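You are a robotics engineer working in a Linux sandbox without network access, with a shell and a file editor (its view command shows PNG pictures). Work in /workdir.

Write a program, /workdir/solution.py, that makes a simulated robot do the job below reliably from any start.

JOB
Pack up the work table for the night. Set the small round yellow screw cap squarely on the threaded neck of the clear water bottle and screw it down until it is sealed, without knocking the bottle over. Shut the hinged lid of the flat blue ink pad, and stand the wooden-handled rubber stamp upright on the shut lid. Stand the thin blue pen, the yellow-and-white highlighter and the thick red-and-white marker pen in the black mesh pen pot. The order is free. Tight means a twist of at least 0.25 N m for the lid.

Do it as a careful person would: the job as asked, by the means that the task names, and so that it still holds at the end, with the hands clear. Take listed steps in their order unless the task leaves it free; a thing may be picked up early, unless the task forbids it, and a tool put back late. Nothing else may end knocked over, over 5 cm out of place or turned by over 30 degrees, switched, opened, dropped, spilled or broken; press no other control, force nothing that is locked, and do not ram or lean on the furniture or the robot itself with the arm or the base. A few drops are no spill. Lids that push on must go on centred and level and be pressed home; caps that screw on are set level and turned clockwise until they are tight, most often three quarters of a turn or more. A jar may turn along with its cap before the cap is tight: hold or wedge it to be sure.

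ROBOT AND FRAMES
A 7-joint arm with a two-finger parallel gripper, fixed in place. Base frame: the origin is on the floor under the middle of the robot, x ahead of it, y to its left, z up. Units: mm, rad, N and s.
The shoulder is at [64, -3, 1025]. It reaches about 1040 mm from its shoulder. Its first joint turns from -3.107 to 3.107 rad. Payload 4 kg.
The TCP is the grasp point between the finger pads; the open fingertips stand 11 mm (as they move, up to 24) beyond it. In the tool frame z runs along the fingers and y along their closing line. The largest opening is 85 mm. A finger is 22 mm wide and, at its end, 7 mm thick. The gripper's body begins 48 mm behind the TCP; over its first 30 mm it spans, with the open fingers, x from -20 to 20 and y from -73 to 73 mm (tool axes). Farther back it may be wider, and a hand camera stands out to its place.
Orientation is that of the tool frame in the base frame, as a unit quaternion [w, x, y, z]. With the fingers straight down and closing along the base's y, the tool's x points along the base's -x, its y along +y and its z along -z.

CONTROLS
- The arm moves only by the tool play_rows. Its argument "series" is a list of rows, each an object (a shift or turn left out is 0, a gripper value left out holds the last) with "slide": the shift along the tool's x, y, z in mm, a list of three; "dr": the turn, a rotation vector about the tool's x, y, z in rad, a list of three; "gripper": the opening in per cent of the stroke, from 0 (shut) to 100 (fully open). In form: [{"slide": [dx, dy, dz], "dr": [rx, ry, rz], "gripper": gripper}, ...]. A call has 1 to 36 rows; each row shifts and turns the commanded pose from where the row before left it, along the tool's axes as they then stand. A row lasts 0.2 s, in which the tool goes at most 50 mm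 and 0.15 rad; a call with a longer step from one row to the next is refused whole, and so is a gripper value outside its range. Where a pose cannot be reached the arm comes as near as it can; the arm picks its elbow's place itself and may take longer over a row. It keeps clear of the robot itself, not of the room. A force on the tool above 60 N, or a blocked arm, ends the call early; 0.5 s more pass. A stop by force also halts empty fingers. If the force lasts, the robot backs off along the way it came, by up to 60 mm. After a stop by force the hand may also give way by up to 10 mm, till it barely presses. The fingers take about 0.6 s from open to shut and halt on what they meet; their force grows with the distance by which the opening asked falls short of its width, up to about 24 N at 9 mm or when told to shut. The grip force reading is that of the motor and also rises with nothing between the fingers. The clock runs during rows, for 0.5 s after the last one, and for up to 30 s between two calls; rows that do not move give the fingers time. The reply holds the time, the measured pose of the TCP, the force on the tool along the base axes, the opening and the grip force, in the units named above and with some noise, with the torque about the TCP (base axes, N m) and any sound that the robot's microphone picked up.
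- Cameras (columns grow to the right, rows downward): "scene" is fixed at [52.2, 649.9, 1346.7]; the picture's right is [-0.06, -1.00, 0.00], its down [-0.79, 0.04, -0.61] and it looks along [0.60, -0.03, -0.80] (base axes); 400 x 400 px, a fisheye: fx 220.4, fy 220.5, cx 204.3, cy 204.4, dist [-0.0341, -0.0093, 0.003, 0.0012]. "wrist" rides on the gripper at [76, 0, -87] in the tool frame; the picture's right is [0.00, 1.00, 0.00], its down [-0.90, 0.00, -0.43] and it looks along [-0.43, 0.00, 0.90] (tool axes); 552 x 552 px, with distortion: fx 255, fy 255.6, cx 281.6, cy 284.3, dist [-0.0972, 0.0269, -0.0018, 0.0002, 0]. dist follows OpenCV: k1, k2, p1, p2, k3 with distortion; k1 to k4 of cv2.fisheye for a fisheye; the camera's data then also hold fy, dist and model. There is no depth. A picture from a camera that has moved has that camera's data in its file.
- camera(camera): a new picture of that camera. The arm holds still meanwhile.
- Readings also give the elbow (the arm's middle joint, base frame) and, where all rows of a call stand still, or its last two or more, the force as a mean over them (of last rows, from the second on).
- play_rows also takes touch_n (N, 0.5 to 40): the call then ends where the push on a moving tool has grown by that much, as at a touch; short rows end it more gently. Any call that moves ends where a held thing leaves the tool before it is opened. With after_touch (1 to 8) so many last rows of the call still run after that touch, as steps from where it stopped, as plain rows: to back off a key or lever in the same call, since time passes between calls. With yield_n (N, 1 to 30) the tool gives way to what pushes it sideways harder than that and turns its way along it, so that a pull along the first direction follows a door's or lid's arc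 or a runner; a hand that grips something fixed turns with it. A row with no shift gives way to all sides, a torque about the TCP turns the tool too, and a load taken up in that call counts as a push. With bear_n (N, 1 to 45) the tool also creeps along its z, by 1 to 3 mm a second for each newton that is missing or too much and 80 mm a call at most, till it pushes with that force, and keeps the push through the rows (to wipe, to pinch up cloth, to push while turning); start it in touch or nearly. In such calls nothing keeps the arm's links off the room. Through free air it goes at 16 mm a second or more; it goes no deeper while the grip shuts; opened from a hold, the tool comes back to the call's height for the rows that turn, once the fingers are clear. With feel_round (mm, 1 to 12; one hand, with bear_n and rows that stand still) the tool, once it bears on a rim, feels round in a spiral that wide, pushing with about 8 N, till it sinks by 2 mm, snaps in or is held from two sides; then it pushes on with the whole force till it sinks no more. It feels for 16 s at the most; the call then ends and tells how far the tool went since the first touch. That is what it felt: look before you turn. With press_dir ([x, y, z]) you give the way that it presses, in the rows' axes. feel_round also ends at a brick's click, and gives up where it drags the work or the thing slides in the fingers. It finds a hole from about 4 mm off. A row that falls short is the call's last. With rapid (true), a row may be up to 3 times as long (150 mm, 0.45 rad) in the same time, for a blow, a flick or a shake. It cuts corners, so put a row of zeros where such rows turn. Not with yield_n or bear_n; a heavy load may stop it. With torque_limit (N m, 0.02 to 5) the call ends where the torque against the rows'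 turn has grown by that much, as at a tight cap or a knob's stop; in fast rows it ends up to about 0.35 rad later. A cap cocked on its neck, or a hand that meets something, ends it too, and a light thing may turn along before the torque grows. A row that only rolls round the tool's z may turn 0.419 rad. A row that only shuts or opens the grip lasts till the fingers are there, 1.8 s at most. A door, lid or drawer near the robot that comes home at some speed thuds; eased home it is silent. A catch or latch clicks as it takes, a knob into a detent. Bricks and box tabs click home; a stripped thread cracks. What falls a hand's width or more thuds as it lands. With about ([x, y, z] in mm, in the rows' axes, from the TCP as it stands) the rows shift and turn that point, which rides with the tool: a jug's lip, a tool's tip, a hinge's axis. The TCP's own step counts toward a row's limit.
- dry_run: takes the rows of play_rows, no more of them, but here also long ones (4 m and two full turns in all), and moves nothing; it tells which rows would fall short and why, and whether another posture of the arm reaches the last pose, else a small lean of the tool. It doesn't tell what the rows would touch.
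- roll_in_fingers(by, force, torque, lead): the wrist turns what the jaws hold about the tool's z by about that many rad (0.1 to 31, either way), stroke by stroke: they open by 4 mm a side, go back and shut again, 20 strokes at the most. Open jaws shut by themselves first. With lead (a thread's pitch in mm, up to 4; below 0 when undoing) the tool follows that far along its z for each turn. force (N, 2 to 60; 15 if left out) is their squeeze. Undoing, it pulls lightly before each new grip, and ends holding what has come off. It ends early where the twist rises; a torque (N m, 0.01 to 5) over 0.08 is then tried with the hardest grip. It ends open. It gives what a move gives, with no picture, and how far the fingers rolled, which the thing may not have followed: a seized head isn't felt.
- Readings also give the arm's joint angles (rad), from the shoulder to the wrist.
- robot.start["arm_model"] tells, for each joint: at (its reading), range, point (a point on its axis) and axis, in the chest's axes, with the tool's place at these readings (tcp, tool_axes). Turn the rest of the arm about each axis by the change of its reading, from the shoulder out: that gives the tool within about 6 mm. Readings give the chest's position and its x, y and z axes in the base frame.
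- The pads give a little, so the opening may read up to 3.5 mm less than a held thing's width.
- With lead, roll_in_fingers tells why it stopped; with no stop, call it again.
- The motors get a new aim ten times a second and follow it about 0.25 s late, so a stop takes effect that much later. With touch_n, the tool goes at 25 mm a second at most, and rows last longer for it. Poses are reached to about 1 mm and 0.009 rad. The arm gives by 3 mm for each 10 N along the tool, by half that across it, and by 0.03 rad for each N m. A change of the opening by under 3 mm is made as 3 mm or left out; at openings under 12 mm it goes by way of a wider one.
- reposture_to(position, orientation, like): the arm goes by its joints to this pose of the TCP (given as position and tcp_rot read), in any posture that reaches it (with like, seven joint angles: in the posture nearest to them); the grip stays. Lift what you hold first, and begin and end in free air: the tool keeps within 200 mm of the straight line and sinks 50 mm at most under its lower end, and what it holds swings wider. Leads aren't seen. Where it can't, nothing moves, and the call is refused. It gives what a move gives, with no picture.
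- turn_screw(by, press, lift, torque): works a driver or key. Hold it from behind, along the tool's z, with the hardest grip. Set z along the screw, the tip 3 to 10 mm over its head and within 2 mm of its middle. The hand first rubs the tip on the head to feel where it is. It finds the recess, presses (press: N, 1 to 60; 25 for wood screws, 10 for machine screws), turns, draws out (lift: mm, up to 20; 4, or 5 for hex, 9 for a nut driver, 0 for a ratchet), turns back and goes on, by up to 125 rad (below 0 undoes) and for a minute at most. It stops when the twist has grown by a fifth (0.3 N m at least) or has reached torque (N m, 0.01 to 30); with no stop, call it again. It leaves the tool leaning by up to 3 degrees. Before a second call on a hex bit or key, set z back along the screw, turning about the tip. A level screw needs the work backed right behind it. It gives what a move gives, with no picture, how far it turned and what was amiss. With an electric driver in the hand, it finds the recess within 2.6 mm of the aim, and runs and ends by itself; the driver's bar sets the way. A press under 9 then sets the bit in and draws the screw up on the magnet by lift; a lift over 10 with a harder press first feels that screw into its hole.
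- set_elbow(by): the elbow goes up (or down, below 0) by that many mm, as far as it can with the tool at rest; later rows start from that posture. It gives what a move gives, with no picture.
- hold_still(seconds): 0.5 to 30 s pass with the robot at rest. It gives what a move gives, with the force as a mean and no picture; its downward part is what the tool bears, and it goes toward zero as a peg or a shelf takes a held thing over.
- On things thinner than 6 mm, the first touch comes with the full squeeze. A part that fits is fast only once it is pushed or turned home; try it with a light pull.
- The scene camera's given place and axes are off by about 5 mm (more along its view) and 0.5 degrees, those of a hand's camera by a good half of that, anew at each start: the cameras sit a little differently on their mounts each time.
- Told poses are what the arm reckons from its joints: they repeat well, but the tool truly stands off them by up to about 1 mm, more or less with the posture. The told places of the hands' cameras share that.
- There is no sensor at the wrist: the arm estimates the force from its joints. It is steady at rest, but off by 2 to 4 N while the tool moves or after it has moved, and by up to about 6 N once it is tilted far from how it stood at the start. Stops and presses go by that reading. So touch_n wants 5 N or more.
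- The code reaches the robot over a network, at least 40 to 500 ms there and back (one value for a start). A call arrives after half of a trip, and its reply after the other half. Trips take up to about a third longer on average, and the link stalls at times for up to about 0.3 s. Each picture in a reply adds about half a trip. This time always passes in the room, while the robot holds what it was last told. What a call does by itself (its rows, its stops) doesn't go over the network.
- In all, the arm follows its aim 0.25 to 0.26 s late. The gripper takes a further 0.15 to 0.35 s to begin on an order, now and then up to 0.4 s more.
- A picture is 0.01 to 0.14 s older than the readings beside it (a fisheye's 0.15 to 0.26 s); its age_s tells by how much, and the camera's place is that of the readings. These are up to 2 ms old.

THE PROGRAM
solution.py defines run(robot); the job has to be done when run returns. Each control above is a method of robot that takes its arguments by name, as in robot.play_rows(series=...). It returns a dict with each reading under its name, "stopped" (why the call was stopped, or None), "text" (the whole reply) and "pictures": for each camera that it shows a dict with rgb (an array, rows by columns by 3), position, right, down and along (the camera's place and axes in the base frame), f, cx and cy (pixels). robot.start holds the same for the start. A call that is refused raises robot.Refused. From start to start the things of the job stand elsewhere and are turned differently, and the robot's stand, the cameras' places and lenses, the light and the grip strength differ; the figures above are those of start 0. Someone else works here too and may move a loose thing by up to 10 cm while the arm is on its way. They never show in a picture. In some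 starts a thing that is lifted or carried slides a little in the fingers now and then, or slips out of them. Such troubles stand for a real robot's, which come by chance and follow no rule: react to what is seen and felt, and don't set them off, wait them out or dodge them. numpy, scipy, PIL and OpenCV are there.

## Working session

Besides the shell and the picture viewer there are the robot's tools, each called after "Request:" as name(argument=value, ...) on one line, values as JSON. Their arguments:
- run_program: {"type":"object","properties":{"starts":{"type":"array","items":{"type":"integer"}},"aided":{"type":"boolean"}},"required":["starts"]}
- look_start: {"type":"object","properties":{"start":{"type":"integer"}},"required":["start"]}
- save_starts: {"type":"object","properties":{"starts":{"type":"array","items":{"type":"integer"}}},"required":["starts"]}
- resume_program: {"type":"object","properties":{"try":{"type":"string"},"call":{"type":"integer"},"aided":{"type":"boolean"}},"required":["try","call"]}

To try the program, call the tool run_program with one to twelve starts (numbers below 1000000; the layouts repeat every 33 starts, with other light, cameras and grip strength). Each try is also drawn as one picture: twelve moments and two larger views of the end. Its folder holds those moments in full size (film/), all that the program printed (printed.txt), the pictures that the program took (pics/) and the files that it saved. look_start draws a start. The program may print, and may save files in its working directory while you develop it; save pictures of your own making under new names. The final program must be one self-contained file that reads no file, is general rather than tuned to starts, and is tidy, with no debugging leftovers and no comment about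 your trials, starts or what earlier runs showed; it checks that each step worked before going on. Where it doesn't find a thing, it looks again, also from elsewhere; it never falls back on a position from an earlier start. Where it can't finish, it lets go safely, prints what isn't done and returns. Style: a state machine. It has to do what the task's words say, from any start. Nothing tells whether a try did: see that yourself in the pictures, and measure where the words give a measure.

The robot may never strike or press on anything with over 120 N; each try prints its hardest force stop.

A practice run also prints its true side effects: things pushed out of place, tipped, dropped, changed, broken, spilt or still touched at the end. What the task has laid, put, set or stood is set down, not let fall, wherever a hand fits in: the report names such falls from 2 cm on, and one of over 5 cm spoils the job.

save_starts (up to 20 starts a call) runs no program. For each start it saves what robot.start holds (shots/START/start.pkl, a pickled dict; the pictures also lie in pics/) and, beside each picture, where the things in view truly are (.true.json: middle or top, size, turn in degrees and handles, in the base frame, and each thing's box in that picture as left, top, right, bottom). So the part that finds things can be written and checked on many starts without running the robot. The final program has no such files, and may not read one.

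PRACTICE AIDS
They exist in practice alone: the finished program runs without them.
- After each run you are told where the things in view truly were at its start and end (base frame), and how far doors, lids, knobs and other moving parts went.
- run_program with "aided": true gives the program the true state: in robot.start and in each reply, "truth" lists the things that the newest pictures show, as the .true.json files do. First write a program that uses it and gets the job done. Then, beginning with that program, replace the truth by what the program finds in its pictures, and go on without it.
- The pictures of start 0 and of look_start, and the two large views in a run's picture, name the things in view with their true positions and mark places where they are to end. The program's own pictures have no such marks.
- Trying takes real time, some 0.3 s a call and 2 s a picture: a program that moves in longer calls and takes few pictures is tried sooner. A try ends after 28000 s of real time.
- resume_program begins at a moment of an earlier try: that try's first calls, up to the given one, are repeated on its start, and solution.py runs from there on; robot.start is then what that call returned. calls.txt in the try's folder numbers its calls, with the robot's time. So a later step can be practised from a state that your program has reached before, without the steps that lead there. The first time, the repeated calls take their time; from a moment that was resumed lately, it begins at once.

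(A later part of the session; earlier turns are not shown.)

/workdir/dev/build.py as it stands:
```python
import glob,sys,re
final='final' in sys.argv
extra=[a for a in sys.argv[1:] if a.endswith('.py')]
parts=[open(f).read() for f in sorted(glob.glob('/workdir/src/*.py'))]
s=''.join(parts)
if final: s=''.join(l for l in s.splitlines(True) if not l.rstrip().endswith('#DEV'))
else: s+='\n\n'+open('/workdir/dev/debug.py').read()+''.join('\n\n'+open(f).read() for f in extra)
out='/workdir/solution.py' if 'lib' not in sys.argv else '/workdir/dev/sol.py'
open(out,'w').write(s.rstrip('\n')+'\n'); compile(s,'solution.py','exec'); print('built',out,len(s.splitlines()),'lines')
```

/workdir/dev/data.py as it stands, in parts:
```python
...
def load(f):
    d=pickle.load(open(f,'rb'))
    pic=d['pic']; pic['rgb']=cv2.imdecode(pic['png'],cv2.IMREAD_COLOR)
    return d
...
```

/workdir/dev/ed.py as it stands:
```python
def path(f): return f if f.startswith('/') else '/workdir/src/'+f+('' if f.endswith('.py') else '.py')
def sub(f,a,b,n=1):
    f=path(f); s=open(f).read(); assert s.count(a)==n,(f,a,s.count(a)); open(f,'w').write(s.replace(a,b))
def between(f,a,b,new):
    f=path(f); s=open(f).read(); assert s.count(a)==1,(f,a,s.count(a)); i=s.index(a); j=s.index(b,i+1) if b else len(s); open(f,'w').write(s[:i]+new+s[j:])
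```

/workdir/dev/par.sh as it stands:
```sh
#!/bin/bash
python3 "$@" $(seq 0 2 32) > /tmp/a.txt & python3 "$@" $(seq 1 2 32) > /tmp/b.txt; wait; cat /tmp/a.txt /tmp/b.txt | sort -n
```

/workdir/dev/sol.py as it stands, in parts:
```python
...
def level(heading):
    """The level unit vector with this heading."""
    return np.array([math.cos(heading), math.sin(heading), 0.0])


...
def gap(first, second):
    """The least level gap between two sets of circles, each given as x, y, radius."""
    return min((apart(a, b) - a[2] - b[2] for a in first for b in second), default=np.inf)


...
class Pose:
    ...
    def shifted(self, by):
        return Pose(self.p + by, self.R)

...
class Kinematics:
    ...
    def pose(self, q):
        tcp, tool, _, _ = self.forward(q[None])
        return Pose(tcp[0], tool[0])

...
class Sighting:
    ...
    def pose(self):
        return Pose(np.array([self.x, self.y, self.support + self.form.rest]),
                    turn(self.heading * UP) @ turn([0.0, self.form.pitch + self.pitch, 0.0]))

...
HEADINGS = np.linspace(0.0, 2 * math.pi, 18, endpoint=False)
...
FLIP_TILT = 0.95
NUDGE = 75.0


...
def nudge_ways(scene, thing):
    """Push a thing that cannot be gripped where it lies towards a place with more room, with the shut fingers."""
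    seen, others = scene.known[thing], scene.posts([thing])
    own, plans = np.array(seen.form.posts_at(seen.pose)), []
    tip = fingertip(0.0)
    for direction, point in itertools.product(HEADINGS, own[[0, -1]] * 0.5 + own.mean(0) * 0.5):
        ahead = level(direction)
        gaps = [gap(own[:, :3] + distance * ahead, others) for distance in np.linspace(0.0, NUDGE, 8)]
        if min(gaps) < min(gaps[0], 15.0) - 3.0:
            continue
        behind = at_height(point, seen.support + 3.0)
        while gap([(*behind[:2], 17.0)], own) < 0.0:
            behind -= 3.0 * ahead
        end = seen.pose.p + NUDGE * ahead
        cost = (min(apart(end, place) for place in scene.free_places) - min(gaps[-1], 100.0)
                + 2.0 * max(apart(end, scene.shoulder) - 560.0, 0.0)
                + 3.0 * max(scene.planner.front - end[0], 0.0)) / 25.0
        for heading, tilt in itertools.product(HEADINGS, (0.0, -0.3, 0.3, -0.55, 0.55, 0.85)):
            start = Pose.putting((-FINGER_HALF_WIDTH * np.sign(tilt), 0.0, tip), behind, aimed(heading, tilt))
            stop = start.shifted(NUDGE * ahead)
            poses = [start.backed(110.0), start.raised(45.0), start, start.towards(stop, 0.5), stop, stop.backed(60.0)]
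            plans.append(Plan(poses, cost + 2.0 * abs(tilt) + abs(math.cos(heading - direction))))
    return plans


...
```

```bash
cd /workdir && cp -r src bak/src_048b && cat > /tmp/ed1.py <<'EOF'
import sys; sys.path.insert(0,'dev')
from ed import *
sub('80_job',"NUDGE = 75.0\n","NUDGES = (75.0, 30.0)\n")
sub('80_job',"""    for direction, point in itertools.product(HEADINGS, own[[0, -1]] * 0.5 + own.mean(0) * 0.5):
        ahead = level(direction)
        gaps = [gap(own[:, :3] + distance * ahead, others) for distance in np.linspace(0.0, NUDGE, 8)]
""","""    for direction, length, point in itertools.product(HEADINGS, NUDGES, (own[[0, -1]] + own.mean(0)) / 2):
        ahead = level(direction)
        gaps = [gap(own[:, :3] + distance * ahead, others) for distance in np.linspace(0.0, length, 8)]
""")
sub('80_job',"end = seen.pose.p + NUDGE * ahead","end = seen.pose.p + length * ahead")
sub('80_job',"stop = start.shifted(NUDGE * ahead)","stop = start.shifted(length * ahead)")
EOF
python3 /tmp/ed1.py && python3 dev/build.py lib && time NEAR=1 bash dev/par.sh dev/t_stamp.py cap > /tmp/o.txt; grep -o 'ok\|NUDGEFAIL\|DOWNFAIL\|SETFAIL' /tmp/o.txt | sort | uniq -c; grep -i 'nudge\|FAIL' /tmp/o.txt
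```

```text
built /workdir/dev/sol.py 2142 lines
      1 DOWNFAIL
      9 NUDGEFAIL
     89 ok
1 same ok(0.00) | turn turn ok(0.00) | nudge63 same turn ok(0.00) |
2 same ok(0.00) | turn turn ok(0.00) | nudge25 nudge25 nudge63 nudge63 same turn ok(0.00) |
3 same ok(0.00) | turn turn ok(0.00) | NUDGEFAIL(6 bottle) |
5 same ok(0.00) | turn turn ok(0.00) | nudge63 same turn ok(0.00) |
6 same ok(0.00) | turn turn ok(0.00) | NUDGEFAIL(5 bottle) |
7 nudge25 NUDGEFAIL(1 ink pa) | turn turn ok(0.00) | nudge63 same turn ok(0.00) |
8 same ok(0.00) | nudge25 NUDGEFAIL(11 bottle) | NUDGEFAIL(19 pen po) |
9 same ok(0.00) | turn turn ok(0.00) | nudge63 turn ok(-0.30) |
12 same ok(0.40) | turn turn ok(0.40) | nudge63 same turn ok(0.40) |
13 same ok(0.00) | turn DOWNFAIL | nudge63 turn ok(-0.30) |
15 same ok(0.00) | turn turn ok(0.00) | nudge63 turn ok(-0.30) |
16 NUDGEFAIL(2 bottle) | same turn turn ok(0.00) | same turn ok(0.00) |
18 same ok(0.00) | turn turn ok(0.00) | nudge63 turn ok(0.55) |
19 same ok(0.00) | NUDGEFAIL(13 bottle) | nudge25 nudge25 nudge25 nudge25 same turn ok(0.00) |
20 same ok(0.00) | turn turn ok(0.00) | nudge63 same turn ok(0.00) |
21 same ok(0.00) | turn turn ok(0.00) | nudge63 nudge25 nudge25 same turn ok(0.00) |
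25 same ok(0.00) | same turn turn ok(0.00) | nudge63 same turn ok(0.00) |
26 same ok(0.00) | nudge25 NUDGEFAIL(3 bottle) | same turn ok(0.00) |
27 same ok(0.00) | same turn turn ok(0.00) | nudge63 turn ok(-0.30) |
28 same ok(0.00) | turn turn ok(0.00) | nudge63 turn ok(-0.30) |
29 same ok(0.00) | turn turn ok(0.00) | nudge63 nudge63 same turn ok(0.00) |
30 same ok(0.00) | turn turn ok(0.00) | nudge63 turn ok(0.00) |
31 same ok(0.40) | NUDGEFAIL(9 bottle) | nudge63 nudge63 same turn ok(0.40) |
32 same ok(0.00) | turn turn ok(0.00) | nudge63 same turn ok(0.00) |
real	1m42.588s
user	3m9.496s
sys	0m1.085s
```

```bash
cd /workdir && python3 dev/build.py final && python3 dev/lint.py; awk 'length>120' solution.py; grep -n "DEV\|say(" solution.py | head; wc -l solution.py
```

```text
built /workdir/solution.py 2041 lines
undefined set()
unused set()
attrs never read set()
2041 solution.py
```

Request:
run_program(starts=[100,101,102,103,104,105])

```text
start 100: the program ran to its end; ended at 495 s after 276 calls; force stops 0; side effects: none; picture: runs/049_start100/film.png
truly, at the start (base frame, mm): water bottle middle [455.0, 8.0, 886.0], turned 70.0 degrees; ink pad lid middle [545.0, 455.0, 822.0], turned to 110.0 degrees (shut 0.0, open 180.0); rubber stamp middle [691.0, 267.0, 817.0], turned -96.0 degrees; ink pad middle [496.0, 477.0, 786.0], turned -114.0 degrees; pen middle [582.0, 78.0, 785.0], turned 177.0 degrees; pen pot middle [757.0, 2.0, 829.0], turned 97.0 degrees; highlighter middle [590.0, -97.0, 788.0], turned 0.0 degrees; marker pen middle [491.0, -151.0, 789.0], turned 0.0 degrees; marker pen cap middle [492.0, -99.0, 789.0], turned 0.0 degrees; highlighter cap middle [591.0, -50.0, 788.0], turned 0.0 degrees; lid middle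 [560.0, 200.0, 786.0], turned -90.0 degrees
truly, at the end (base frame, mm): water bottle middle [456.0, 12.0, 886.0], turned -99.0 degrees; ink pad lid middle [497.0, 477.0, 794.0], turned to -0.0 degrees (shut 0.0, open 180.0); rubber stamp middle [499.0, 479.0, 833.0], turned 84.0 degrees; ink pad middle [497.0, 477.0, 786.0], turned -114.0 degrees; pen middle [750.0, -12.0, 845.0], turned 138.0 degrees; pen pot middle [757.0, 2.0, 829.0], turned 97.0 degrees; highlighter middle [764.0, 18.0, 838.0], turned -82.0 degrees; marker pen middle [770.0, -11.0, 859.0], turned -38.0 degrees; highlighter cap middle [764.0, 18.0, 885.0], turned -82.0 degrees; marker pen cap middle [768.0, -12.0, 807.0], turned -38.0 degrees; lid middle [456.0, 12.0, 990.0], turned -40.0 degrees; kitchen scale middle [780.0, -170.0, 789.0], turned -90.0 degrees; middle table drawer middle [598.0, -25.0, 657.0], slid to 0.0 (shut 0.0, open 330.0); spray bottle middle [980.0, -100.0, 915.0], turned -70.0 degrees; index card middle [705.0, -350.0, 780.0], turned -85.0 degrees; index card middle [805.0, -345.0, 780.0], turned -93.0 degrees
truly, parts that move: ink pad lid turns from 0 (shut) to 180 (open) degrees: 110 at the start, -0 to 110 on the way, -0 at the end; poetry book cover turns from 0 (shut) to 180 (open) degrees: -0 at the start, -0 to -0 on the way, -0 at the end; left table drawer slides from 0 (shut) to 330 (open) mm: 0 at the start, 0 to 0 on the way, 0 at the end; middle table drawer slides from 0 (shut) to 330 (open) mm: 0 at the start, 0 to 0 on the way, 0 at the end; right table drawer slides from 0 (shut) to 330 (open) mm: 0 at the start, 0 to 0 on the way, 0 at the end; history book cover turns from 0 (shut) to 180 (open) degrees: -0 at the start, -0 to -0 on the way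, -0 at the end; kitchen scale tare button slides from 0 (shut) to 2 (open) mm: -0 at the start, -0 to -0 on the way, -0 at the end; spray bottle trigger turns from 0 (shut) to 20 (open) degrees: -0 at the start, -0 to -0 on the way, -0 at the end
The cap is tight: it holds a twist of 0.37 N m.

start 101: the program ran to its end; ended at 559 s after 284 calls; force stops 0; side effects: ink pad was pushed out of place; picture: runs/049_start101/film.png
truly, at the start (base frame, mm): water bottle middle [575.0, 91.0, 886.0], turned 136.0 degrees; ink pad lid middle [450.0, 531.0, 822.0], turned to 110.0 degrees (shut 0.0, open 180.0); rubber stamp middle [451.0, 342.0, 817.0], turned 22.0 degrees; ink pad middle [471.0, 581.0, 786.0], turned 157.0 degrees; pen middle [676.0, 119.0, 785.0], turned -62.0 degrees; pen pot middle [788.0, 289.0, 829.0], turned -20.0 degrees; highlighter middle [540.0, -47.0, 788.0], turned 0.0 degrees; marker pen middle [441.0, -101.0, 789.0], turned 0.0 degrees
truly, at the end (base frame, mm): water bottle middle [573.0, 93.0, 886.0], turned -146.0 degrees; ink pad lid middle [498.0, 636.0, 794.0], turned to -0.0 degrees (shut 0.0, open 180.0); rubber stamp middle [499.0, 640.0, 833.0], turned 22.0 degrees; pen middle [794.0, 291.0, 843.0], turned 173.0 degrees; pen pot middle [788.0, 289.0, 829.0], turned -20.0 degrees; highlighter middle [779.0, 275.0, 851.0], turned 2.0 degrees; marker pen middle [793.0, 309.0, 843.0], turned 56.0 degrees; marker pen cap middle [793.0, 309.0, 896.0], turned 56.0 degrees; lid middle [573.0, 93.0, 990.0], turned 66.0 degrees; highlighter cap middle [779.0, 275.0, 804.0], turned 2.0 degrees; sponge middle [925.0, 285.0, 796.0]; poetry book cover middle [730.0, 466.0, 811.0], turned to -0.0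 degrees (shut 0.0, open 180.0); pencil middle [915.0, 110.0, 784.0], turned -81.0 degrees; book middle [730.0, 462.0, 795.0], turned -90.0 degrees; book label middle [882.0, 450.0, 780.0], turned -90.0 degrees; paste tub lid middle [965.0, 420.0, 826.0], turned -90.0 degrees
truly, parts that move: ink pad lid turns from 0 (shut) to 180 (open) degrees: 110 at the start, -0 to 110 on the way, -0 at the end; poetry book cover turns from 0 (shut) to 180 (open) degrees: -0 at the start, -0 to -0 on the way, -0 at the end; spray bottle trigger turns from 0 (shut) to 20 (open) degrees: -0 at the start, -0 to -0 on the way, -0 at the end; kitchen scale tare button slides from 0 (shut) to 2 (open) mm: -0 at the start, -0 to -0 on the way, -0 at the end; desk fan speed dial turns from 0 (shut) to 120 (open) degrees: 0 at the start, 0 to 0 on the way, 0 at the end; history book cover turns from 0 (shut) to 180 (open) degrees: -0 at the start, -0 to -0 on the way, -0 at the end; right table drawer slides from 0 (shut) to 330 (open) mm: 0 at the start, 0 to 0 on the way, 0 at the end; desk fan vanes turns from 0 (shut) to 180 (open) degrees: -0 at the start, -0 to -0 on the way, -0 at the end
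The cap is tight: it holds a twist of 0.28 N m.

start 102: the program ran to its end; ended at 551 s after 287 calls; force stops 0; side effects: none; picture: runs/049_start102/film.png
truly, at the start (base frame, mm): water bottle middle [592.0, 36.0, 886.0], turned 111.0 degrees; ink pad lid middle [505.0, 182.0, 822.0], turned to 110.0 degrees (shut 0.0, open 180.0); rubber stamp middle [678.0, 232.0, 817.0], turned 46.0 degrees; ink pad middle [456.0, 203.0, 786.0], turned -113.0 degrees; pen middle [444.0, 29.0, 785.0], turned -95.0 degrees; pen pot middle [744.0, 86.0, 829.0], turned 54.0 degrees; highlighter middle [591.0, -97.0, 788.0], turned 0.0 degrees; marker pen middle [491.0, -151.0, 789.0], turned 0.0 degrees; marker pen cap middle [492.0, -98.0, 789.0], turned 0.0 degrees; highlighter cap middle [591.0, -50.0, 788.0], turned 0.0 degrees; lid middle [560.0, 200.0, 786.0], turned -90.0 degrees
truly, at the end (base frame, mm): water bottle middle [588.0, 38.0, 886.0], turned -58.0 degrees; ink pad lid middle [456.0, 203.0, 794.0], turned to -0.0 degrees (shut 0.0, open 180.0); rubber stamp middle [455.0, 204.0, 833.0], turned 66.0 degrees; ink pad middle [456.0, 203.0, 786.0], turned -113.0 degrees; pen middle [746.0, 90.0, 843.0], turned -131.0 degrees; pen pot middle [748.0, 81.0, 829.0], turned 57.0 degrees; highlighter middle [759.0, 66.0, 851.0], turned 85.0 degrees; marker pen middle [766.0, 84.0, 843.0], turned 73.0 degrees; lid middle [588.0, 38.0, 990.0], turned -36.0 degrees; marker pen cap middle [777.0, 72.0, 892.0], turned 73.0 degrees; highlighter cap middle [759.0, 67.0, 804.0], turned 85.0 degrees; poetry book cover middle [780.0, 417.0, 811.0], turned to -0.0 degrees (shut 0.0, open 180.0); book middle [780.0, 412.0, 795.0], turned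 -90.0 degrees; middle table drawer middle [598.0, -25.0, 657.0], slid to 0.0 (shut 0.0, open 330.0); pencil middle [965.0, 60.0, 784.0], turned -81.0 degrees; sponge middle [975.0, 235.0, 796.0]
truly, parts that move: ink pad lid turns from 0 (shut) to 180 (open) degrees: 110 at the start, -0 to 110 on the way, -0 at the end; poetry book cover turns from 0 (shut) to 180 (open) degrees: -0 at the start, -0 to -0 on the way, -0 at the end; middle table drawer slides from 0 (shut) to 330 (open) mm: 0 at the start, 0 to 0 on the way, 0 at the end; left table drawer slides from 0 (shut) to 330 (open) mm: 0 at the start, 0 to 0 on the way, 0 at the end; kitchen scale tare button slides from 0 (shut) to 2 (open) mm: -0 at the start, -0 to -0 on the way, -0 at the end; right table drawer slides from 0 (shut) to 330 (open) mm: 0 at the start, 0 to 0 on the way, 0 at the end; desk fan vanes turns from 0 (shut) to 180 (open) degrees: -0 at the start, -0 to -0 on the way, -0 at the end; history book cover turns from 0 (shut) to 180 (open) degrees: -0 at the start, -0 to -0 on the way, -0 at the end
Trouble with standing the marker pen in the pot: it slipped out of the fingers.
The cap is tight: it holds a twist of 0.30 N m.

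start 103: the program ran to its end; ended at 483 s after 266 calls; force stops 0; side effects: none; picture: runs/049_start103/film.png
truly, at the start (base frame, mm): water bottle middle [576.0, 181.0, 886.0], turned -98.0 degrees; ink pad lid middle [359.0, 460.0, 822.0], turned to 110.0 degrees (shut 0.0, open 180.0); rubber stamp middle [693.0, 265.0, 817.0], turned -14.0 degrees; ink pad middle [355.0, 407.0, 786.0], turned -4.0 degrees; pen middle [395.0, 101.0, 785.0], turned -166.0 degrees; pen pot middle [721.0, 97.0, 829.0], turned -49.0 degrees; highlighter middle [491.0, 3.0, 788.0], turned 0.0 degrees; marker pen middle [391.0, -51.0, 789.0], turned 0.0 degrees; marker pen cap middle [392.0, 1.0, 789.0], turned 0.0 degrees; highlighter cap middle [491.0, 50.0, 788.0], turned 0.0 degrees; lid middle [460.0, 300.0, 786.0], turned -90.0 degrees
truly, at the end (base frame, mm): water bottle middle [572.0, 182.0, 886.0], turned 92.0 degrees; ink pad lid middle [355.0, 407.0, 794.0], turned to -0.0 degrees (shut 0.0, open 180.0); rubber stamp middle [354.0, 409.0, 833.0], turned 86.0 degrees; pen middle [724.0, 101.0, 843.0], turned -162.0 degrees; pen pot middle [721.0, 97.0, 829.0], turned -49.0 degrees; highlighter middle [719.0, 78.0, 852.0], turned 84.0 degrees; marker pen middle [734.0, 84.0, 856.0], turned 84.0 degrees; lid middle [572.0, 182.0, 990.0], turned 180.0 degrees; highlighter cap middle [722.0, 80.0, 805.0], turned 84.0 degrees; marker pen cap middle [731.0, 103.0, 808.0], turned 84.0 degrees; kitchen scale middle [680.0, -70.0, 789.0], turned -90.0 degrees; kitchen scale tare button middle [594.0, -125.0, 799.0], slid to -0.0 (shut 0.0, open 2.0); spray bottle trigger middle [867.0, 34.0, 1005.0], turned to -0.0 degrees (shut 0.0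, open 20.0); spray bottle middle [880.0, 0.0, 915.0], turned -70.0 degrees; pencil middle [865.0, 160.0, 784.0], turned -81.0 degrees; index card middle [605.0, -250.0, 780.0], turned -85.0 degrees
truly, parts that move: ink pad lid turns from 0 (shut) to 180 (open) degrees: 110 at the start, -0 to 110 on the way, -0 at the end; poetry book cover turns from 0 (shut) to 180 (open) degrees: -0 at the start, -0 to -0 on the way, -0 at the end; desk fan vanes turns from 0 (shut) to 180 (open) degrees: -0 at the start, -0 to -0 on the way, -0 at the end; spray bottle trigger turns from 0 (shut) to 20 (open) degrees: -0 at the start, -0 to -0 on the way, -0 at the end; kitchen scale tare button slides from 0 (shut) to 2 (open) mm: -0 at the start, -0 to -0 on the way, -0 at the end; history book cover turns from 0 (shut) to 180 (open) degrees: -0 at the start, -0 to -0 on the way, -0 at the end; desk fan speed dial turns from 0 (shut) to 120 (open) degrees: 0 at the start, 0 to 0 on the way, 0 at the end
The cap is tight: it holds a twist of 0.35 N m.

start 104: the program ran to its end; ended at 526 s after 252 calls; force stops 0; side effects: none; picture: runs/049_start104/film.png
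truly, at the start (base frame, mm): water bottle middle [562.0, 220.0, 886.0], turned 162.0 degrees; ink pad lid middle [312.0, 444.0, 822.0], turned to 110.0 degrees (shut 0.0, open 180.0); rubber stamp middle [496.0, 520.0, 817.0], turned 13.0 degrees; ink pad middle [364.0, 432.0, 786.0], turned 77.0 degrees; pen middle [363.0, 211.0, 785.0], turned 77.0 degrees; pen pot middle [711.0, 316.0, 829.0], turned -37.0 degrees; highlighter middle [491.0, 3.0, 788.0], turned 0.0 degrees; marker pen middle [391.0, -51.0, 789.0], turned 0.0 degrees
truly, at the end (base frame, mm): water bottle middle [560.0, 216.0, 886.0], turned -6.0 degrees; ink pad lid middle [364.0, 432.0, 794.0], turned to -0.0 degrees (shut 0.0, open 180.0); rubber stamp middle [364.0, 432.0, 833.0], turned 73.0 degrees; pen middle [693.0, 321.0, 846.0], turned 77.0 degrees; pen pot middle [706.0, 312.0, 829.0], turned -34.0 degrees; highlighter middle [715.0, 298.0, 838.0], turned 57.0 degrees; marker pen middle [709.0, 331.0, 843.0], turned 57.0 degrees; marker pen cap middle [709.0, 331.0, 896.0], turned 57.0 degrees; highlighter cap middle [715.0, 298.0, 885.0], turned 57.0 degrees; lid middle [560.0, 216.0, 990.0], turned -119.0 degrees; poetry book cover middle [680.0, 516.0, 811.0], turned to -0.0 degrees (shut 0.0, open 180.0); book middle [680.0, 512.0, 795.0], turned -90.0 degrees; book label middle [832.0, 500.0, 780.0], turned -90.0 degrees; sponge middle [875.0, 335.0, 796.0]; paste tub lid middle [915.0, 470.0, 826.0], turned -90.0 degrees; paste tub middle [915.0, 470.0, 804.0], turned -90.0 degrees
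truly, parts that move: ink pad lid turns from 0 (shut) to 180 (open) degrees: 110 at the start, 0 to 110 on the way, -0 at the end; poetry book cover turns from 0 (shut) to 180 (open) degrees: -0 at the start, -0 to -0 on the way, -0 at the end; desk fan vanes turns from 0 (shut) to 180 (open) degrees: -0 at the start, -0 to -0 on the way, -0 at the end; spray bottle trigger turns from 0 (shut) to 20 (open) degrees: -0 at the start, -0 to -0 on the way, -0 at the end; kitchen scale tare button slides from 0 (shut) to 2 (open) mm: -0 at the start, -0 to -0 on the way, -0 at the end
The cap is tight: it holds a twist of 0.31 N m.

start 105: the program ran to its end; ended at 536 s after 287 calls; force stops 0; side effects: none; picture: runs/049_start105/film.png
truly, at the start (base frame, mm): water bottle middle [461.0, 219.0, 886.0], turned 136.0 degrees; ink pad lid middle [403.0, 391.0, 822.0], turned to 110.0 degrees (shut 0.0, open 180.0); rubber stamp middle [747.0, 250.0, 817.0], turned 160.0 degrees; ink pad middle [457.0, 394.0, 786.0], turned 93.0 degrees; pen middle [518.0, 84.0, 785.0], turned 63.0 degrees; pen pot middle [764.0, 37.0, 829.0], turned -175.0 degrees; highlighter middle [590.0, -47.0, 788.0], turned 0.0 degrees; marker pen middle [491.0, -101.0, 789.0], turned 0.0 degrees; marker pen cap middle [492.0, -49.0, 789.0], turned 0.0 degrees; highlighter cap middle [591.0, 0.0, 788.0], turned 0.0 degrees; kitchen scale tare button middle [694.0, -175.0, 799.0], slid to -0.0 (shut 0.0, open 2.0); index card middle [705.0, -300.0, 780.0], turned -85.0 degrees
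truly, at the end (base frame, mm): water bottle middle [462.0, 222.0, 886.0], turned -35.0 degrees; ink pad lid middle [458.0, 394.0, 794.0], turned to -0.0 degrees (shut 0.0, open 180.0); rubber stamp middle [453.0, 393.0, 833.0], turned -60.0 degrees; ink pad middle [458.0, 394.0, 786.0], turned 93.0 degrees; pen middle [737.0, 39.0, 855.0], turned 1.0 degrees; pen pot middle [764.0, 37.0, 829.0], turned -175.0 degrees; highlighter middle [767.0, 17.0, 838.0], turned 38.0 degrees; marker pen middle [774.0, 52.0, 843.0], turned 42.0 degrees; marker pen cap middle [774.0, 52.0, 896.0], turned 42.0 degrees; highlighter cap middle [767.0, 17.0, 885.0], turned 38.0 degrees; lid middle [462.0, 222.0, 990.0], turned -47.0 degrees; kitchen scale middle [780.0, -120.0, 789.0], turned -90.0 degrees; spray bottle trigger middle [967.0, -16.0, 1005.0], turned to -0.0 degrees (shut 0.0, open 20.0); middle table drawer middle [598.0, 25.0, 657.0], slid to 0.0 (shut 0.0, open 330.0); kitchen scale tare button middle [694.0, -175.0, 799.0], slid to -0.0 (shut 0.0, open 2.0); pencil middle [965.0, 110.0, 784.0], turned -81.0 degrees
truly, parts that move: ink pad lid turns from 0 (shut) to 180 (open) degrees: 110 at the start, -0 to 110 on the way, -0 at the end; kitchen scale tare button slides from 0 (shut) to 2 (open) mm: -0 at the start, -0 to -0 on the way, -0 at the end; left table drawer slides from 0 (shut) to 330 (open) mm: 0 at the start, 0 to 0 on the way, 0 at the end; poetry book cover turns from 0 (shut) to 180 (open) degrees: -0 at the start, -0 to -0 on the way, -0 at the end; middle table drawer slides from 0 (shut) to 330 (open) mm: 0 at the start, 0 to 0 on the way, 0 at the end; spray bottle trigger turns from 0 (shut) to 20 (open) degrees: -0 at the start, -0 to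 -0 on the way, -0 at the end; desk fan vanes turns from 0 (shut) to 180 (open) degrees: -0 at the start, -0 to -0 on the way, -0 at the end
Trouble with standing the marker pen in the pot: it slipped out of the fingers.
Trouble with standing the thin pen in the pot: the thin pen has moved.
The cap is tight: it holds a twist of 0.29 N m.
```

View /workdir/runs/049_start101/film.png

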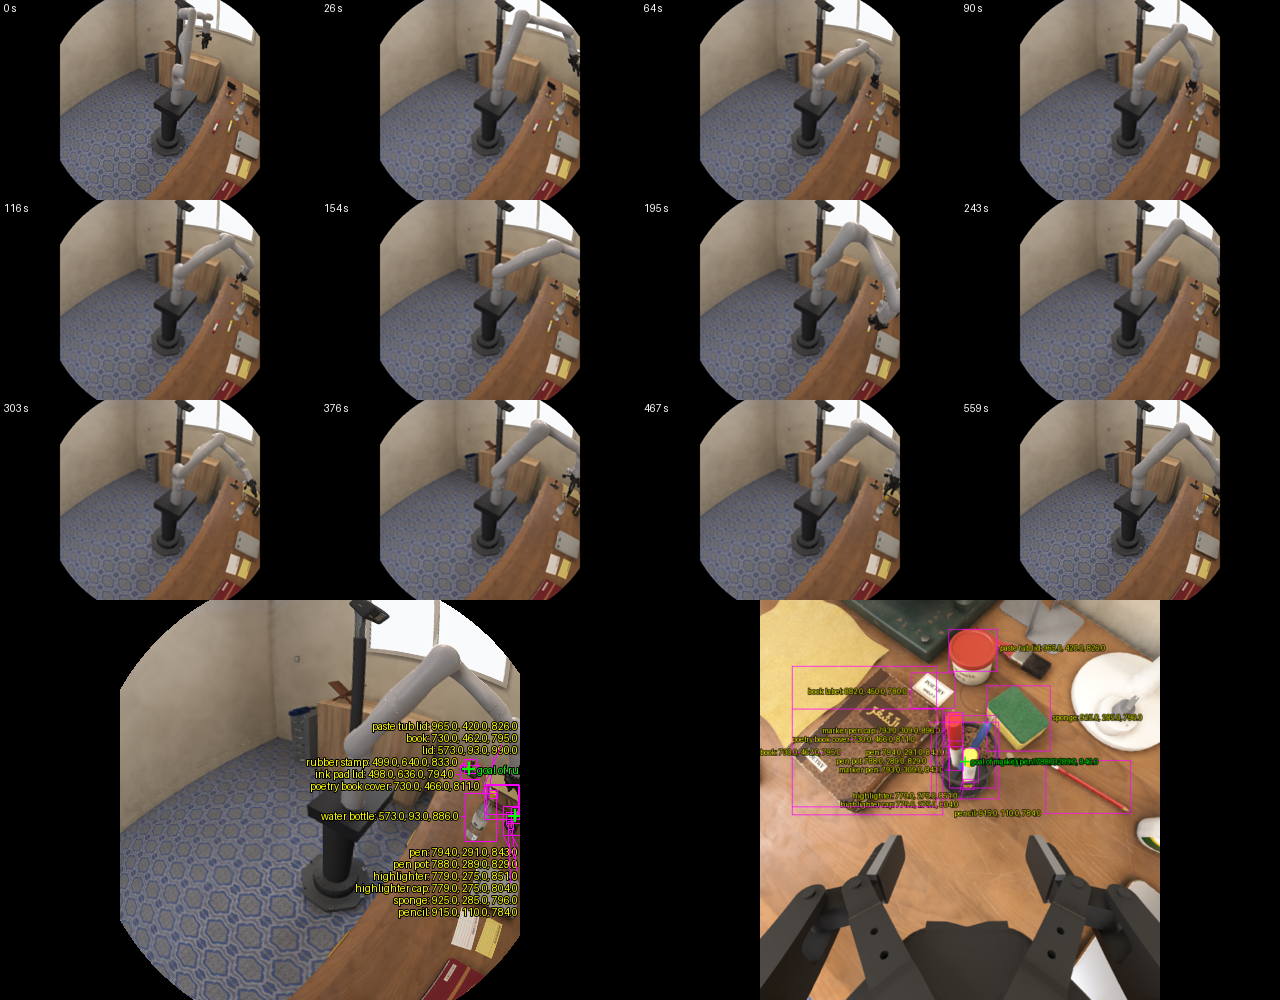

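```bash
cd /workdir && ls runs/049_start101 runs/049_start101/pics | head -60 | tr '\n' ' '; head -50 runs/049_start101/calls.txt | cut -c1-220; cat dev/m.py
```

```text
runs/049_start101: calls.txt film film.png pics printed.txt solution.py  runs/049_start101/pics: 000_scene.json 000_scene.png 000_wrist.json 000_wrist.png 003_wrist.json 003_wrist.png 005_wrist.json 005_wrist.png 008_wrist.json 008_wrist.png 011_wrist.json 011_wrist.png 014_wrist.json 014_wrist.png 017_wrist.json 017_wrist.png 022_wrist.json 022_wrist.png 025_wrist.json 025_wrist.png 034_wrist.json 034_wrist.png 038_wrist.json 038_wrist.png 041_wrist.json 041_wrist.png 049_wrist.json 049_wrist.png 054_wrist.json 054_wrist.png 058_wrist.json 058_wrist.png 065_wrist.json 065_wrist.png 068_wrist.json 068_wrist.png 074_wrist.json 074_wrist.png 077_wrist.json 077_wrist.png 083_wrist.json 083_wrist.png 091_wrist.json 091_wrist.png 093_wrist.json 093_wrist.png 098_wrist.json 098_wrist.png 104_wrist.json 104_wrist.png 107_wrist.json 1 5.6 s reposture_to
2 5.9 s camera
3 9.7 s reposture_to
4 9.9 s camera
5 12.5 s reposture_to
6 12.7 s camera
7 19.8 s reposture_to
8 20.1 s camera
9 25.6 s reposture_to
10 25.8 s camera
11 31.1 s reposture_to
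12 31.3 s camera
13 47.4 s play_rows
14 53.9 s reposture_to
15 54.1 s camera
16 55.4 s play_rows
17 58.0 s play_rows
18 58.2 s camera
19 64.5 s play_rows
20 67.0 s play_rows
21 69.4 s play_rows
22 71.7 s play_rows
23 73.7 s play_rows
24 75.5 s reposture_to
25 75.8 s camera
26 78.0 s play_rows
27 81.5 s reposture_to
28 81.8 s camera
29 83.6 s play_rows
30 83.8 s camera
31 85.8 s play_rows
32 87.6 s play_rows
33 88.6 s play_rows
34 89.5 s play_rows
35 90.5 s play_rows
36 92.5 s play_rows
37 92.8 s camera
38 94.3 s play_rows
39 95.6 s play_rows
40 98.0 s reposture_to
41 98.3 s camera
42 100.7 s play_rows
43 101.7 s play_rows
44 101.9 s camera
45 103.8 s play_rows
46 106.5 s play_rows
47 108.1 s play_rows
48 110.2 s play_rows
49 111.7 s reposture_to
50 112.0 s camera
import sys; sys.path.insert(0,'dev')
from data import *
run=sys.argv[1]; sc=float(sys.argv[2]); ns=[int(a) for a in sys.argv[3:]]
ims=[]
for n in ns:
    d=load(glob.glob('runs/%s/v%03d*'%(run,n))[0]); im=d['pic']['rgb'].copy(); cv2.putText(im,str(n),(5,25),0,0.9,(255,0,255),2); ims.append(im)
mont(ims,min(len(ims),3 if len(ims)!=4 and len(ims)<=6 else 4),'pics/m.png',sc)
```

```bash
cd /workdir && cat > dev/mp.py <<'EOF'
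import sys,cv2,numpy as np,glob,json
run=sys.argv[1]; sc=float(sys.argv[2]); ims=[]
for n in sys.argv[3:]:
    f='runs/%s/pics/%03d_wrist'%(run,int(n)); im=cv2.imread(f+'.png'); cv2.putText(im,n,(5,25),0,0.9,(255,0,255),2); ims.append(cv2.resize(im,None,fx=sc,fy=sc,interpolation=cv2.INTER_AREA))
    j=json.load(open(f+'.json')); print(n,np.round(j['position']),np.round(j['along'],2))
c=min(len(ims),3 if len(ims) in(5,6,9) else 4)
while len(ims)%c: ims.append(np.zeros_like(ims[0]))
cv2.imwrite('pics/m.png',np.vstack([np.hstack(ims[i:i+c]) for i in range(0,len(ims),c)]))
EOF
python3 dev/mp.py 049_start101 0.7 3 22 25 34 49 58
```

```text
3 [ 400.  -79. 1290.] [-0.15 -0.   -0.99]
22 [ 456.  547. 1042.] [-0.08 -0.18 -0.98]
25 [455. 541. 966.] [-0.08 -0.18 -0.98]
34 [ 464.  571. 1043.] [-0.12 -0.21 -0.97]
49 [460. 392. 955.] [-0.03 -0.18 -0.98]
58 [ 507.  689. 1000.] [-0.03 -0.18 -0.98]
```

View /workdir/pics/m.png

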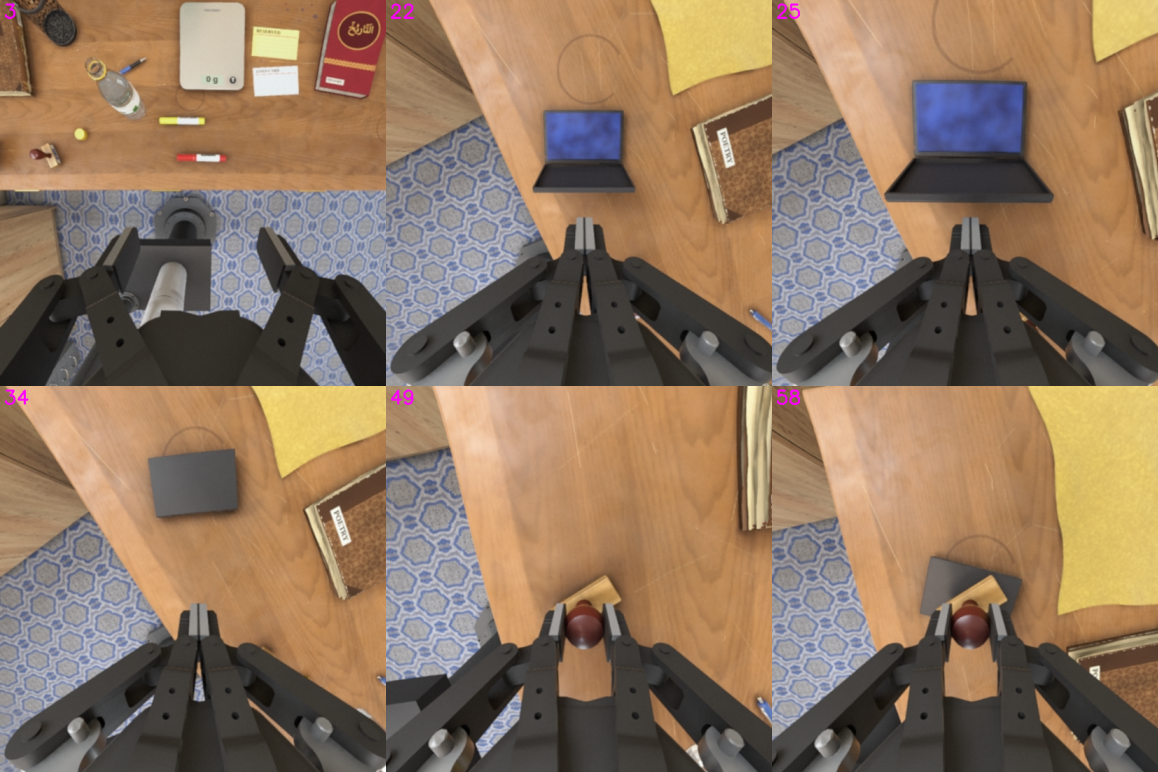

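```bash
cd /workdir && cat src/50_things.py | sed -n 1,127p; cat dev/debug.py
```

```text
# ---------------------------------------------------------------------------- the things

def turned(*profile):
    """A convex round body about z, from (height, radius) pairs."""
    angles = np.linspace(0.0, 2 * math.pi, 20, endpoint=False)
    return np.array([(radius * math.cos(a), radius * math.sin(a), z) for z, radius in profile for a in angles])


def hoop(inner, outer, bottom, top):
    """A ring about z, as convex pieces."""
    corners = np.stack([turned((z, radius)) for radius in (inner, outer) for z in (bottom, top)], 1)
    return list(np.hstack([corners, np.roll(corners, 1, 0)]))


@dataclass(frozen=True, eq=False)
class Thing:
    """A thing in one of the forms in which it can rest. Its origin is in the part that is searched for."""
    name: str
    pieces: list        # (colour, convex piece) pairs that pictures are compared with
    bulk: np.ndarray    # (x, y, z, radius): balls that cover a loose thing, or else tops of upright cylinders
    rest: float         # the height of its origin over what it rests on
    radius: float       # half its largest extent
    sure: float         # the least agreement with the pictures that counts as finding it
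    width: float = 0.0  # its width between the fingers, if it is a loose thing
    headings: int = 1   # in how many headings it is searched for
    pitch: float = 0.0  # how far it is turned from upright

    def at(self, pose):
        return [(colour, pose.to_base(piece)) for colour, piece in self.pieces]

    def posts_at(self, pose):
        """Upright cylinders (x, y, radius, top) that the hand keeps off."""
        centres, radii = pose.to_base(self.bulk[:, :3]), self.bulk[:, 3]
        return list(np.column_stack([centres[:, :2], radii, centres[:, 2] + radii * (self.width > 0.0)]))


def upright(name, rest, pieces, bulk, **more):
    """A thing whose pieces and bulk are given from its foot up."""
    return Thing(name, [(colour, piece - rest * UP) for colour, piece in pieces],
                 np.array(bulk, float) - (0.0, 0.0, rest, 0.0), rest, **more)


def lying_pen(name, length, radius, sure, *bands):
    along = np.linspace(radius - length / 2, length / 2 - radius, 8)
    return Thing(name, [(colour, turned((start, radius), (end, radius))) for colour, start, end in bands],
                 np.array([(0.0, 0.0, z, radius + 1.0) for z in along]), radius, length / 2, sure,
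                 width=2 * radius, headings=36, pitch=-math.pi / 2)


NECK_TOP, CAP_SEAT, SEALED_TOP = 213.0, 207.0, 217.0
POT_INSIDE, POT_FLOOR, POT_RIM, PEN_TOPS = 36.0, 7.0, 98.0, 150.0
PAD_HEIGHT = 15.5
HINGE, LID_REACH, LID_THICKNESS = np.array([0.0, 36.0, 0.0]), 72.0, 6.5

CAP = upright("cap", 6.5, [("yellow", turned((0.0, 16.0), (11.5, 16.0), (13.0, 14.5)))],
              [(x, y, 6.5, 8.0) for x in (-7, 7) for y in (-7, 7)], radius=16.0, sure=0.8, width=32.0)
OPEN_CAP = replace(CAP, pitch=-math.pi)
CAP_ON_EDGE = replace(CAP, pitch=-math.pi / 2, rest=16.0, headings=18)

BOTTLE = upright("bottle", 199.0, [("yellow", piece) for piece in hoop(14.0, 16.3, 196.7, 201.7)],
                 [(0, 0, 170, 33), (0, 0, 190, 25), (0, 0, 220, 17)], radius=33.0, sure=0.3)
CAPPED_BOTTLE = upright("bottle", 212.0, [("yellow", turned((196.7, 16.3), (201.7, 16.3))),
                                          ("yellow", turned((205.0, 16.0), (216.5, 16.0), (218.0, 14.5)))],
                        [(0, 0, 170, 33), (0, 0, 190, 25), (0, 0, 220, 17)], radius=33.0, sure=0.7)

POT = upright("pen pot", 5.0, [("black", piece) for piece in [turned((0.0, 39.0), (POT_FLOOR, 39.0)),
                                                             *hoop(POT_INSIDE, 40.5, POT_RIM - 5.0, POT_RIM)]],
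              [(0, 0, POT_RIM, 41)], radius=41.0, sure=0.48)
FILLED_POT = replace(POT, sure=0.34)

STAMP = upright("stamp", 62.0, [("maroon", turned((20.0, 6.5), (40.0, 6.5))),
                                ("maroon", turned((38.0, 6.5), (52.0, 11.5), (63.0, 13.6), (70.0, 12.0), (75.0, 6.0)))],
                [(0, 0, 62, 14), (0, 0, 38, 10), *((x, y, 11, 15) for x in (-16, 16) for y in (-16, 16))],
                radius=37.0, sure=0.6, width=28.0)
LYING_STAMP = replace(STAMP, pitch=-math.pi / 2, rest=13.6, radius=45.0, headings=24)
STAMP_ON_END = replace(LYING_STAMP, pitch=LYING_STAMP.pitch - 0.38)

PAD_BULK = [(x, y, PAD_HEIGHT, 23) for x in (-38, 0, 38) for y in (-19, 19)]
SHUT_PAD = upright("ink pad", 9.0, [("grey", box((-55.0, 55.0), (-36.0, 36.0), (0.0, PAD_HEIGHT)))],
                   PAD_BULK, radius=66.0, sure=0.6, headings=36)
STAMPED_PAD = replace(SHUT_PAD, sure=0.38)
PAD = upright("ink pad", 9.0, [("black", box((-55.0, 55.0), (-36.0, 36.0), (0.0, 8.0))),
                               ("blue", box((-50.3, 50.3), (-31.0, 31.0), (10.0,)))],
              PAD_BULK + [(x, 52, 82, 20) for x in (-42, -14, 14, 42)], radius=66.0, sure=0.55, headings=36)

MARKER = lying_pen("marker pen", 134.0, 9.0, 0.5, ("red", -67.0, -51.0), ("white", -51.0, 13.0), ("red", 13.0, 67.0))
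HIGHLIGHTER = lying_pen("highlighter", 121.0, 8.5, 0.5,
                        ("yellow", -60.5, -45.0), ("white", -45.0, 11.0), ("yellow", 11.0, 60.5))
THIN_PEN = lying_pen("thin pen", 142.0, 5.0, 0.42, ("blue", -62.0, 22.0), ("black", 22.0, 54.0))
PENS = (MARKER, HIGHLIGHTER, THIN_PEN)

FORMS = {CAP: [CAP, CAP_ON_EDGE], STAMP: [STAMP, LYING_STAMP, STAMP_ON_END], PAD: [PAD, SHUT_PAD],
         BOTTLE: [BOTTLE, CAPPED_BOTTLE]}
RIGHTED = {OPEN_CAP: CAP_ON_EDGE, CAP_ON_EDGE: CAP, LYING_STAMP: STAMP, STAMP_ON_END: STAMP}


def lid_pose(angle):
    """The axes of the pad's lid when it is open by angle: from the hinge, -y runs along it and z out of its back."""
    return Pose(HINGE, turn([-angle, 0.0, 0.0]))


@dataclass(frozen=True)
class Sighting:
    """How a thing rests, and how well its shape suits the pictures there."""
    form: Thing
    x: float
    y: float
    support: float
    heading: float = 0.0
    pitch: float = 0.0
    lid: float = 0.0
    agreement: float = 0.0

    @property
    def pose(self):
        return Pose(np.array([self.x, self.y, self.support + self.form.rest]),
                    turn(self.heading * UP) @ turn([0.0, self.form.pitch + self.pitch, 0.0]))

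    def pieces(self):
        pose = self.pose
        pieces = self.form.at(pose)
        if self.form is PAD:
            lid = box((-55.0, 55.0), (-LID_REACH, 0.0), (0.0, LID_THICKNESS))
            pieces.append(("black", pose.carrying(lid_pose(self.lid)).to_base(lid)))
        return pieces


# ---- development only
import pickle, os, sys
DEV = {"n": 0, "t": 0.0, "truth": {}, "quiet": False, "held": None}
def note(arm, reply):
    DEV["t"] = reply.get("time_s", DEV["t"])
    take_truth(reply)
    if reply.get("stopped") and "as much as was asked" not in reply["stopped"]: say("STOPPED", reply["stopped"][:90])
    for line in reply["text"].split("\n"):
        if line.lower().startswith(("sound", "heard")) or "microphone" in line: say("SOUND", line, [k for k in reply if "hear" in k or "sound" in k])
    if "out of reach" in reply["text"]: say("REACH", [l for l in reply["text"].split("\n") if "out of reach" in l])
MINE = ("lid", "water bottle", "rubber stamp", "ink pad", "pen", "pen pot", "highlighter", "marker pen")
def take_truth(reply):
    tr = reply.get("truth")
    if tr:
        DEV["fresh"] = {t["name"]: t for t in tr}
        for n, t in DEV["fresh"].items():
            o = DEV["truth"].get(n)
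            if o and n in MINE and n != DEV["held"] and "centre" in t and not n.endswith(" cap") and n != "ink pad lid" and np.linalg.norm(np.subtract(o["centre"], t["centre"])) > 8: say("MOVED", n, o["centre"], "->", t["centre"], o.get("yaw"), t.get("yaw"), t.get("tilt"))
        DEV["truth"].update(DEV["fresh"])
def say(*a):
    if DEV["quiet"]: return
    def f(v):
        if isinstance(v, np.ndarray): return np.array2string(v.round(2 if np.abs(v).max() < 10 else 1), separator=",", suppress_small=True, max_line_width=200).replace(" ", "") if v.size else "[]"
        if isinstance(v, (float, np.floating)): return "%.2f" % v
        return str(v)
    if __name__ == "sol": print("[%.0f]" % DEV["t"], *[f(v) for v in a], flush=True)
    else:
        with open("log.txt", "a") as log: print("[%.0f]" % DEV["t"], *[f(v) for v in a], file=log)
def form_name(form):
    return [k for k, v in globals().items() if v is form and k.isupper()][0]
def keep(reply, arm, tag="", scene=None):
    import sys
    DEV["held"] = TRUE_NAME.get(scene.hold.form.name, scene.hold.form.name) if scene is not None and scene.hold else None
    take_truth(reply)
    DEV["n"] += 1
    f = sys._getframe(2); tag = tag or f.f_code.co_name
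    pic = dict(list(reply["pictures"].values())[0])
    pic["png"] = cv2.imencode(".png", pic.pop("rgb"))[1]
    more = {}
    if scene is not None:
        more = {"mount": None if scene.mount is None else scene.mount.copy(), "table": scene.table,
                "known": {t.name: (form_name(s.form), s.x, s.y, s.support, s.heading, s.pitch, s.lid) for t, s in scene.known.items()},
                "hold": scene.hold and (form_name(scene.hold.form), scene.hold.numbers, scene.hold.as_taken)}
    pickle.dump({"pic": pic, "p": arm.pose.p, "R": arm.pose.R, "q": arm.q, "width": arm.width, "t": DEV["t"], "truth": dict(DEV["truth"]),
                 "fresh": list(DEV.get("fresh", {})), "tag": tag, **more}, open("v%03d_%s.pkl" % (DEV["n"], tag.replace(" ", "_")), "wb"))
TRUE_NAME = {"cap": "lid", "bottle": "water bottle", "stamp": "rubber stamp", "thin pen": "pen"}
CENTRE = {"highlighter": -6.8, "marker pen": -7.5, "stamp": -25.0}
def report(scene, thing, found):
    if not found: return say("find", thing.name, "NONE", "v%d" % DEV["n"])
    f = found[0]; t = DEV["truth"].get(TRUE_NAME.get(thing.name, thing.name)); err = ""
    if t:
        c = f.pose.to_base([0, 0, CENTRE.get(thing.name, 0.0)]); err = "err %.1f,%.1f" % tuple(c[:2] - t["centre"][:2])
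        if thing.width: err += ",%.1f tilt %s" % (c[2] - t["centre"][2], t.get("tilt"))
    second = max([g.agreement for g in found[1:] if apart(g.pose.p, f.pose.p) > 45] + [0])
    others = {form_name(g.form): round(g.agreement, 2) for g in found[::-1] if g.form is not f.form and apart(g.pose.p, f.pose.p) < 45}
    say("find", form_name(f.form), "%.2f/%.2f" % (f.agreement, second), f.pose.p[:2], "%.0f" % math.degrees(f.heading) if f.form.headings > 1 else "",
        "z%.1f p%.2f" % (f.support - scene.table, f.pitch) if abs(f.support - scene.table) > .01 or f.pitch else "", others or "", err, "v%d" % DEV["n"], "LOW" if f.agreement < f.form.sure else "")
def watched(hold, view, seen, agreement, moved):
    t = DEV["fresh"].get(DEV["held"]) if DEV.get("fresh") else None; err = ""
    if t: err = view.tool.to_tool(t["centre"]) - hold.pose.to_base([0, 0, CENTRE.get(hold.form.name, 0.0)])
    say("held", form_name(hold.form), "%.2f" % agreement, "bias", hold.first_seen - hold.as_taken, "change", seen - hold.first_seen, "px %.1f" % moved, "true", err, "v%d" % DEV["n"])
def rel_yaw(job):
    if not DEV.get("rel"): return ""
    take_truth(job.scene.robot.camera(camera="scene")); take_truth(job.scene.robot.camera(camera="wrist"))
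    b, c = DEV["truth"].get("water bottle"), DEV["truth"].get("lid")
    if not b or not c: return ""
    return "rel %d bottle %s yaw %d tilt %s cap %s tilt %s %s" % ((c["yaw"] - b["yaw"]) % 360, b["centre"][:2], b["yaw"], b.get("tilt"), c["centre"], c.get("tilt"), [n for n in ("water bottle", "lid") if n not in DEV["fresh"]])
```

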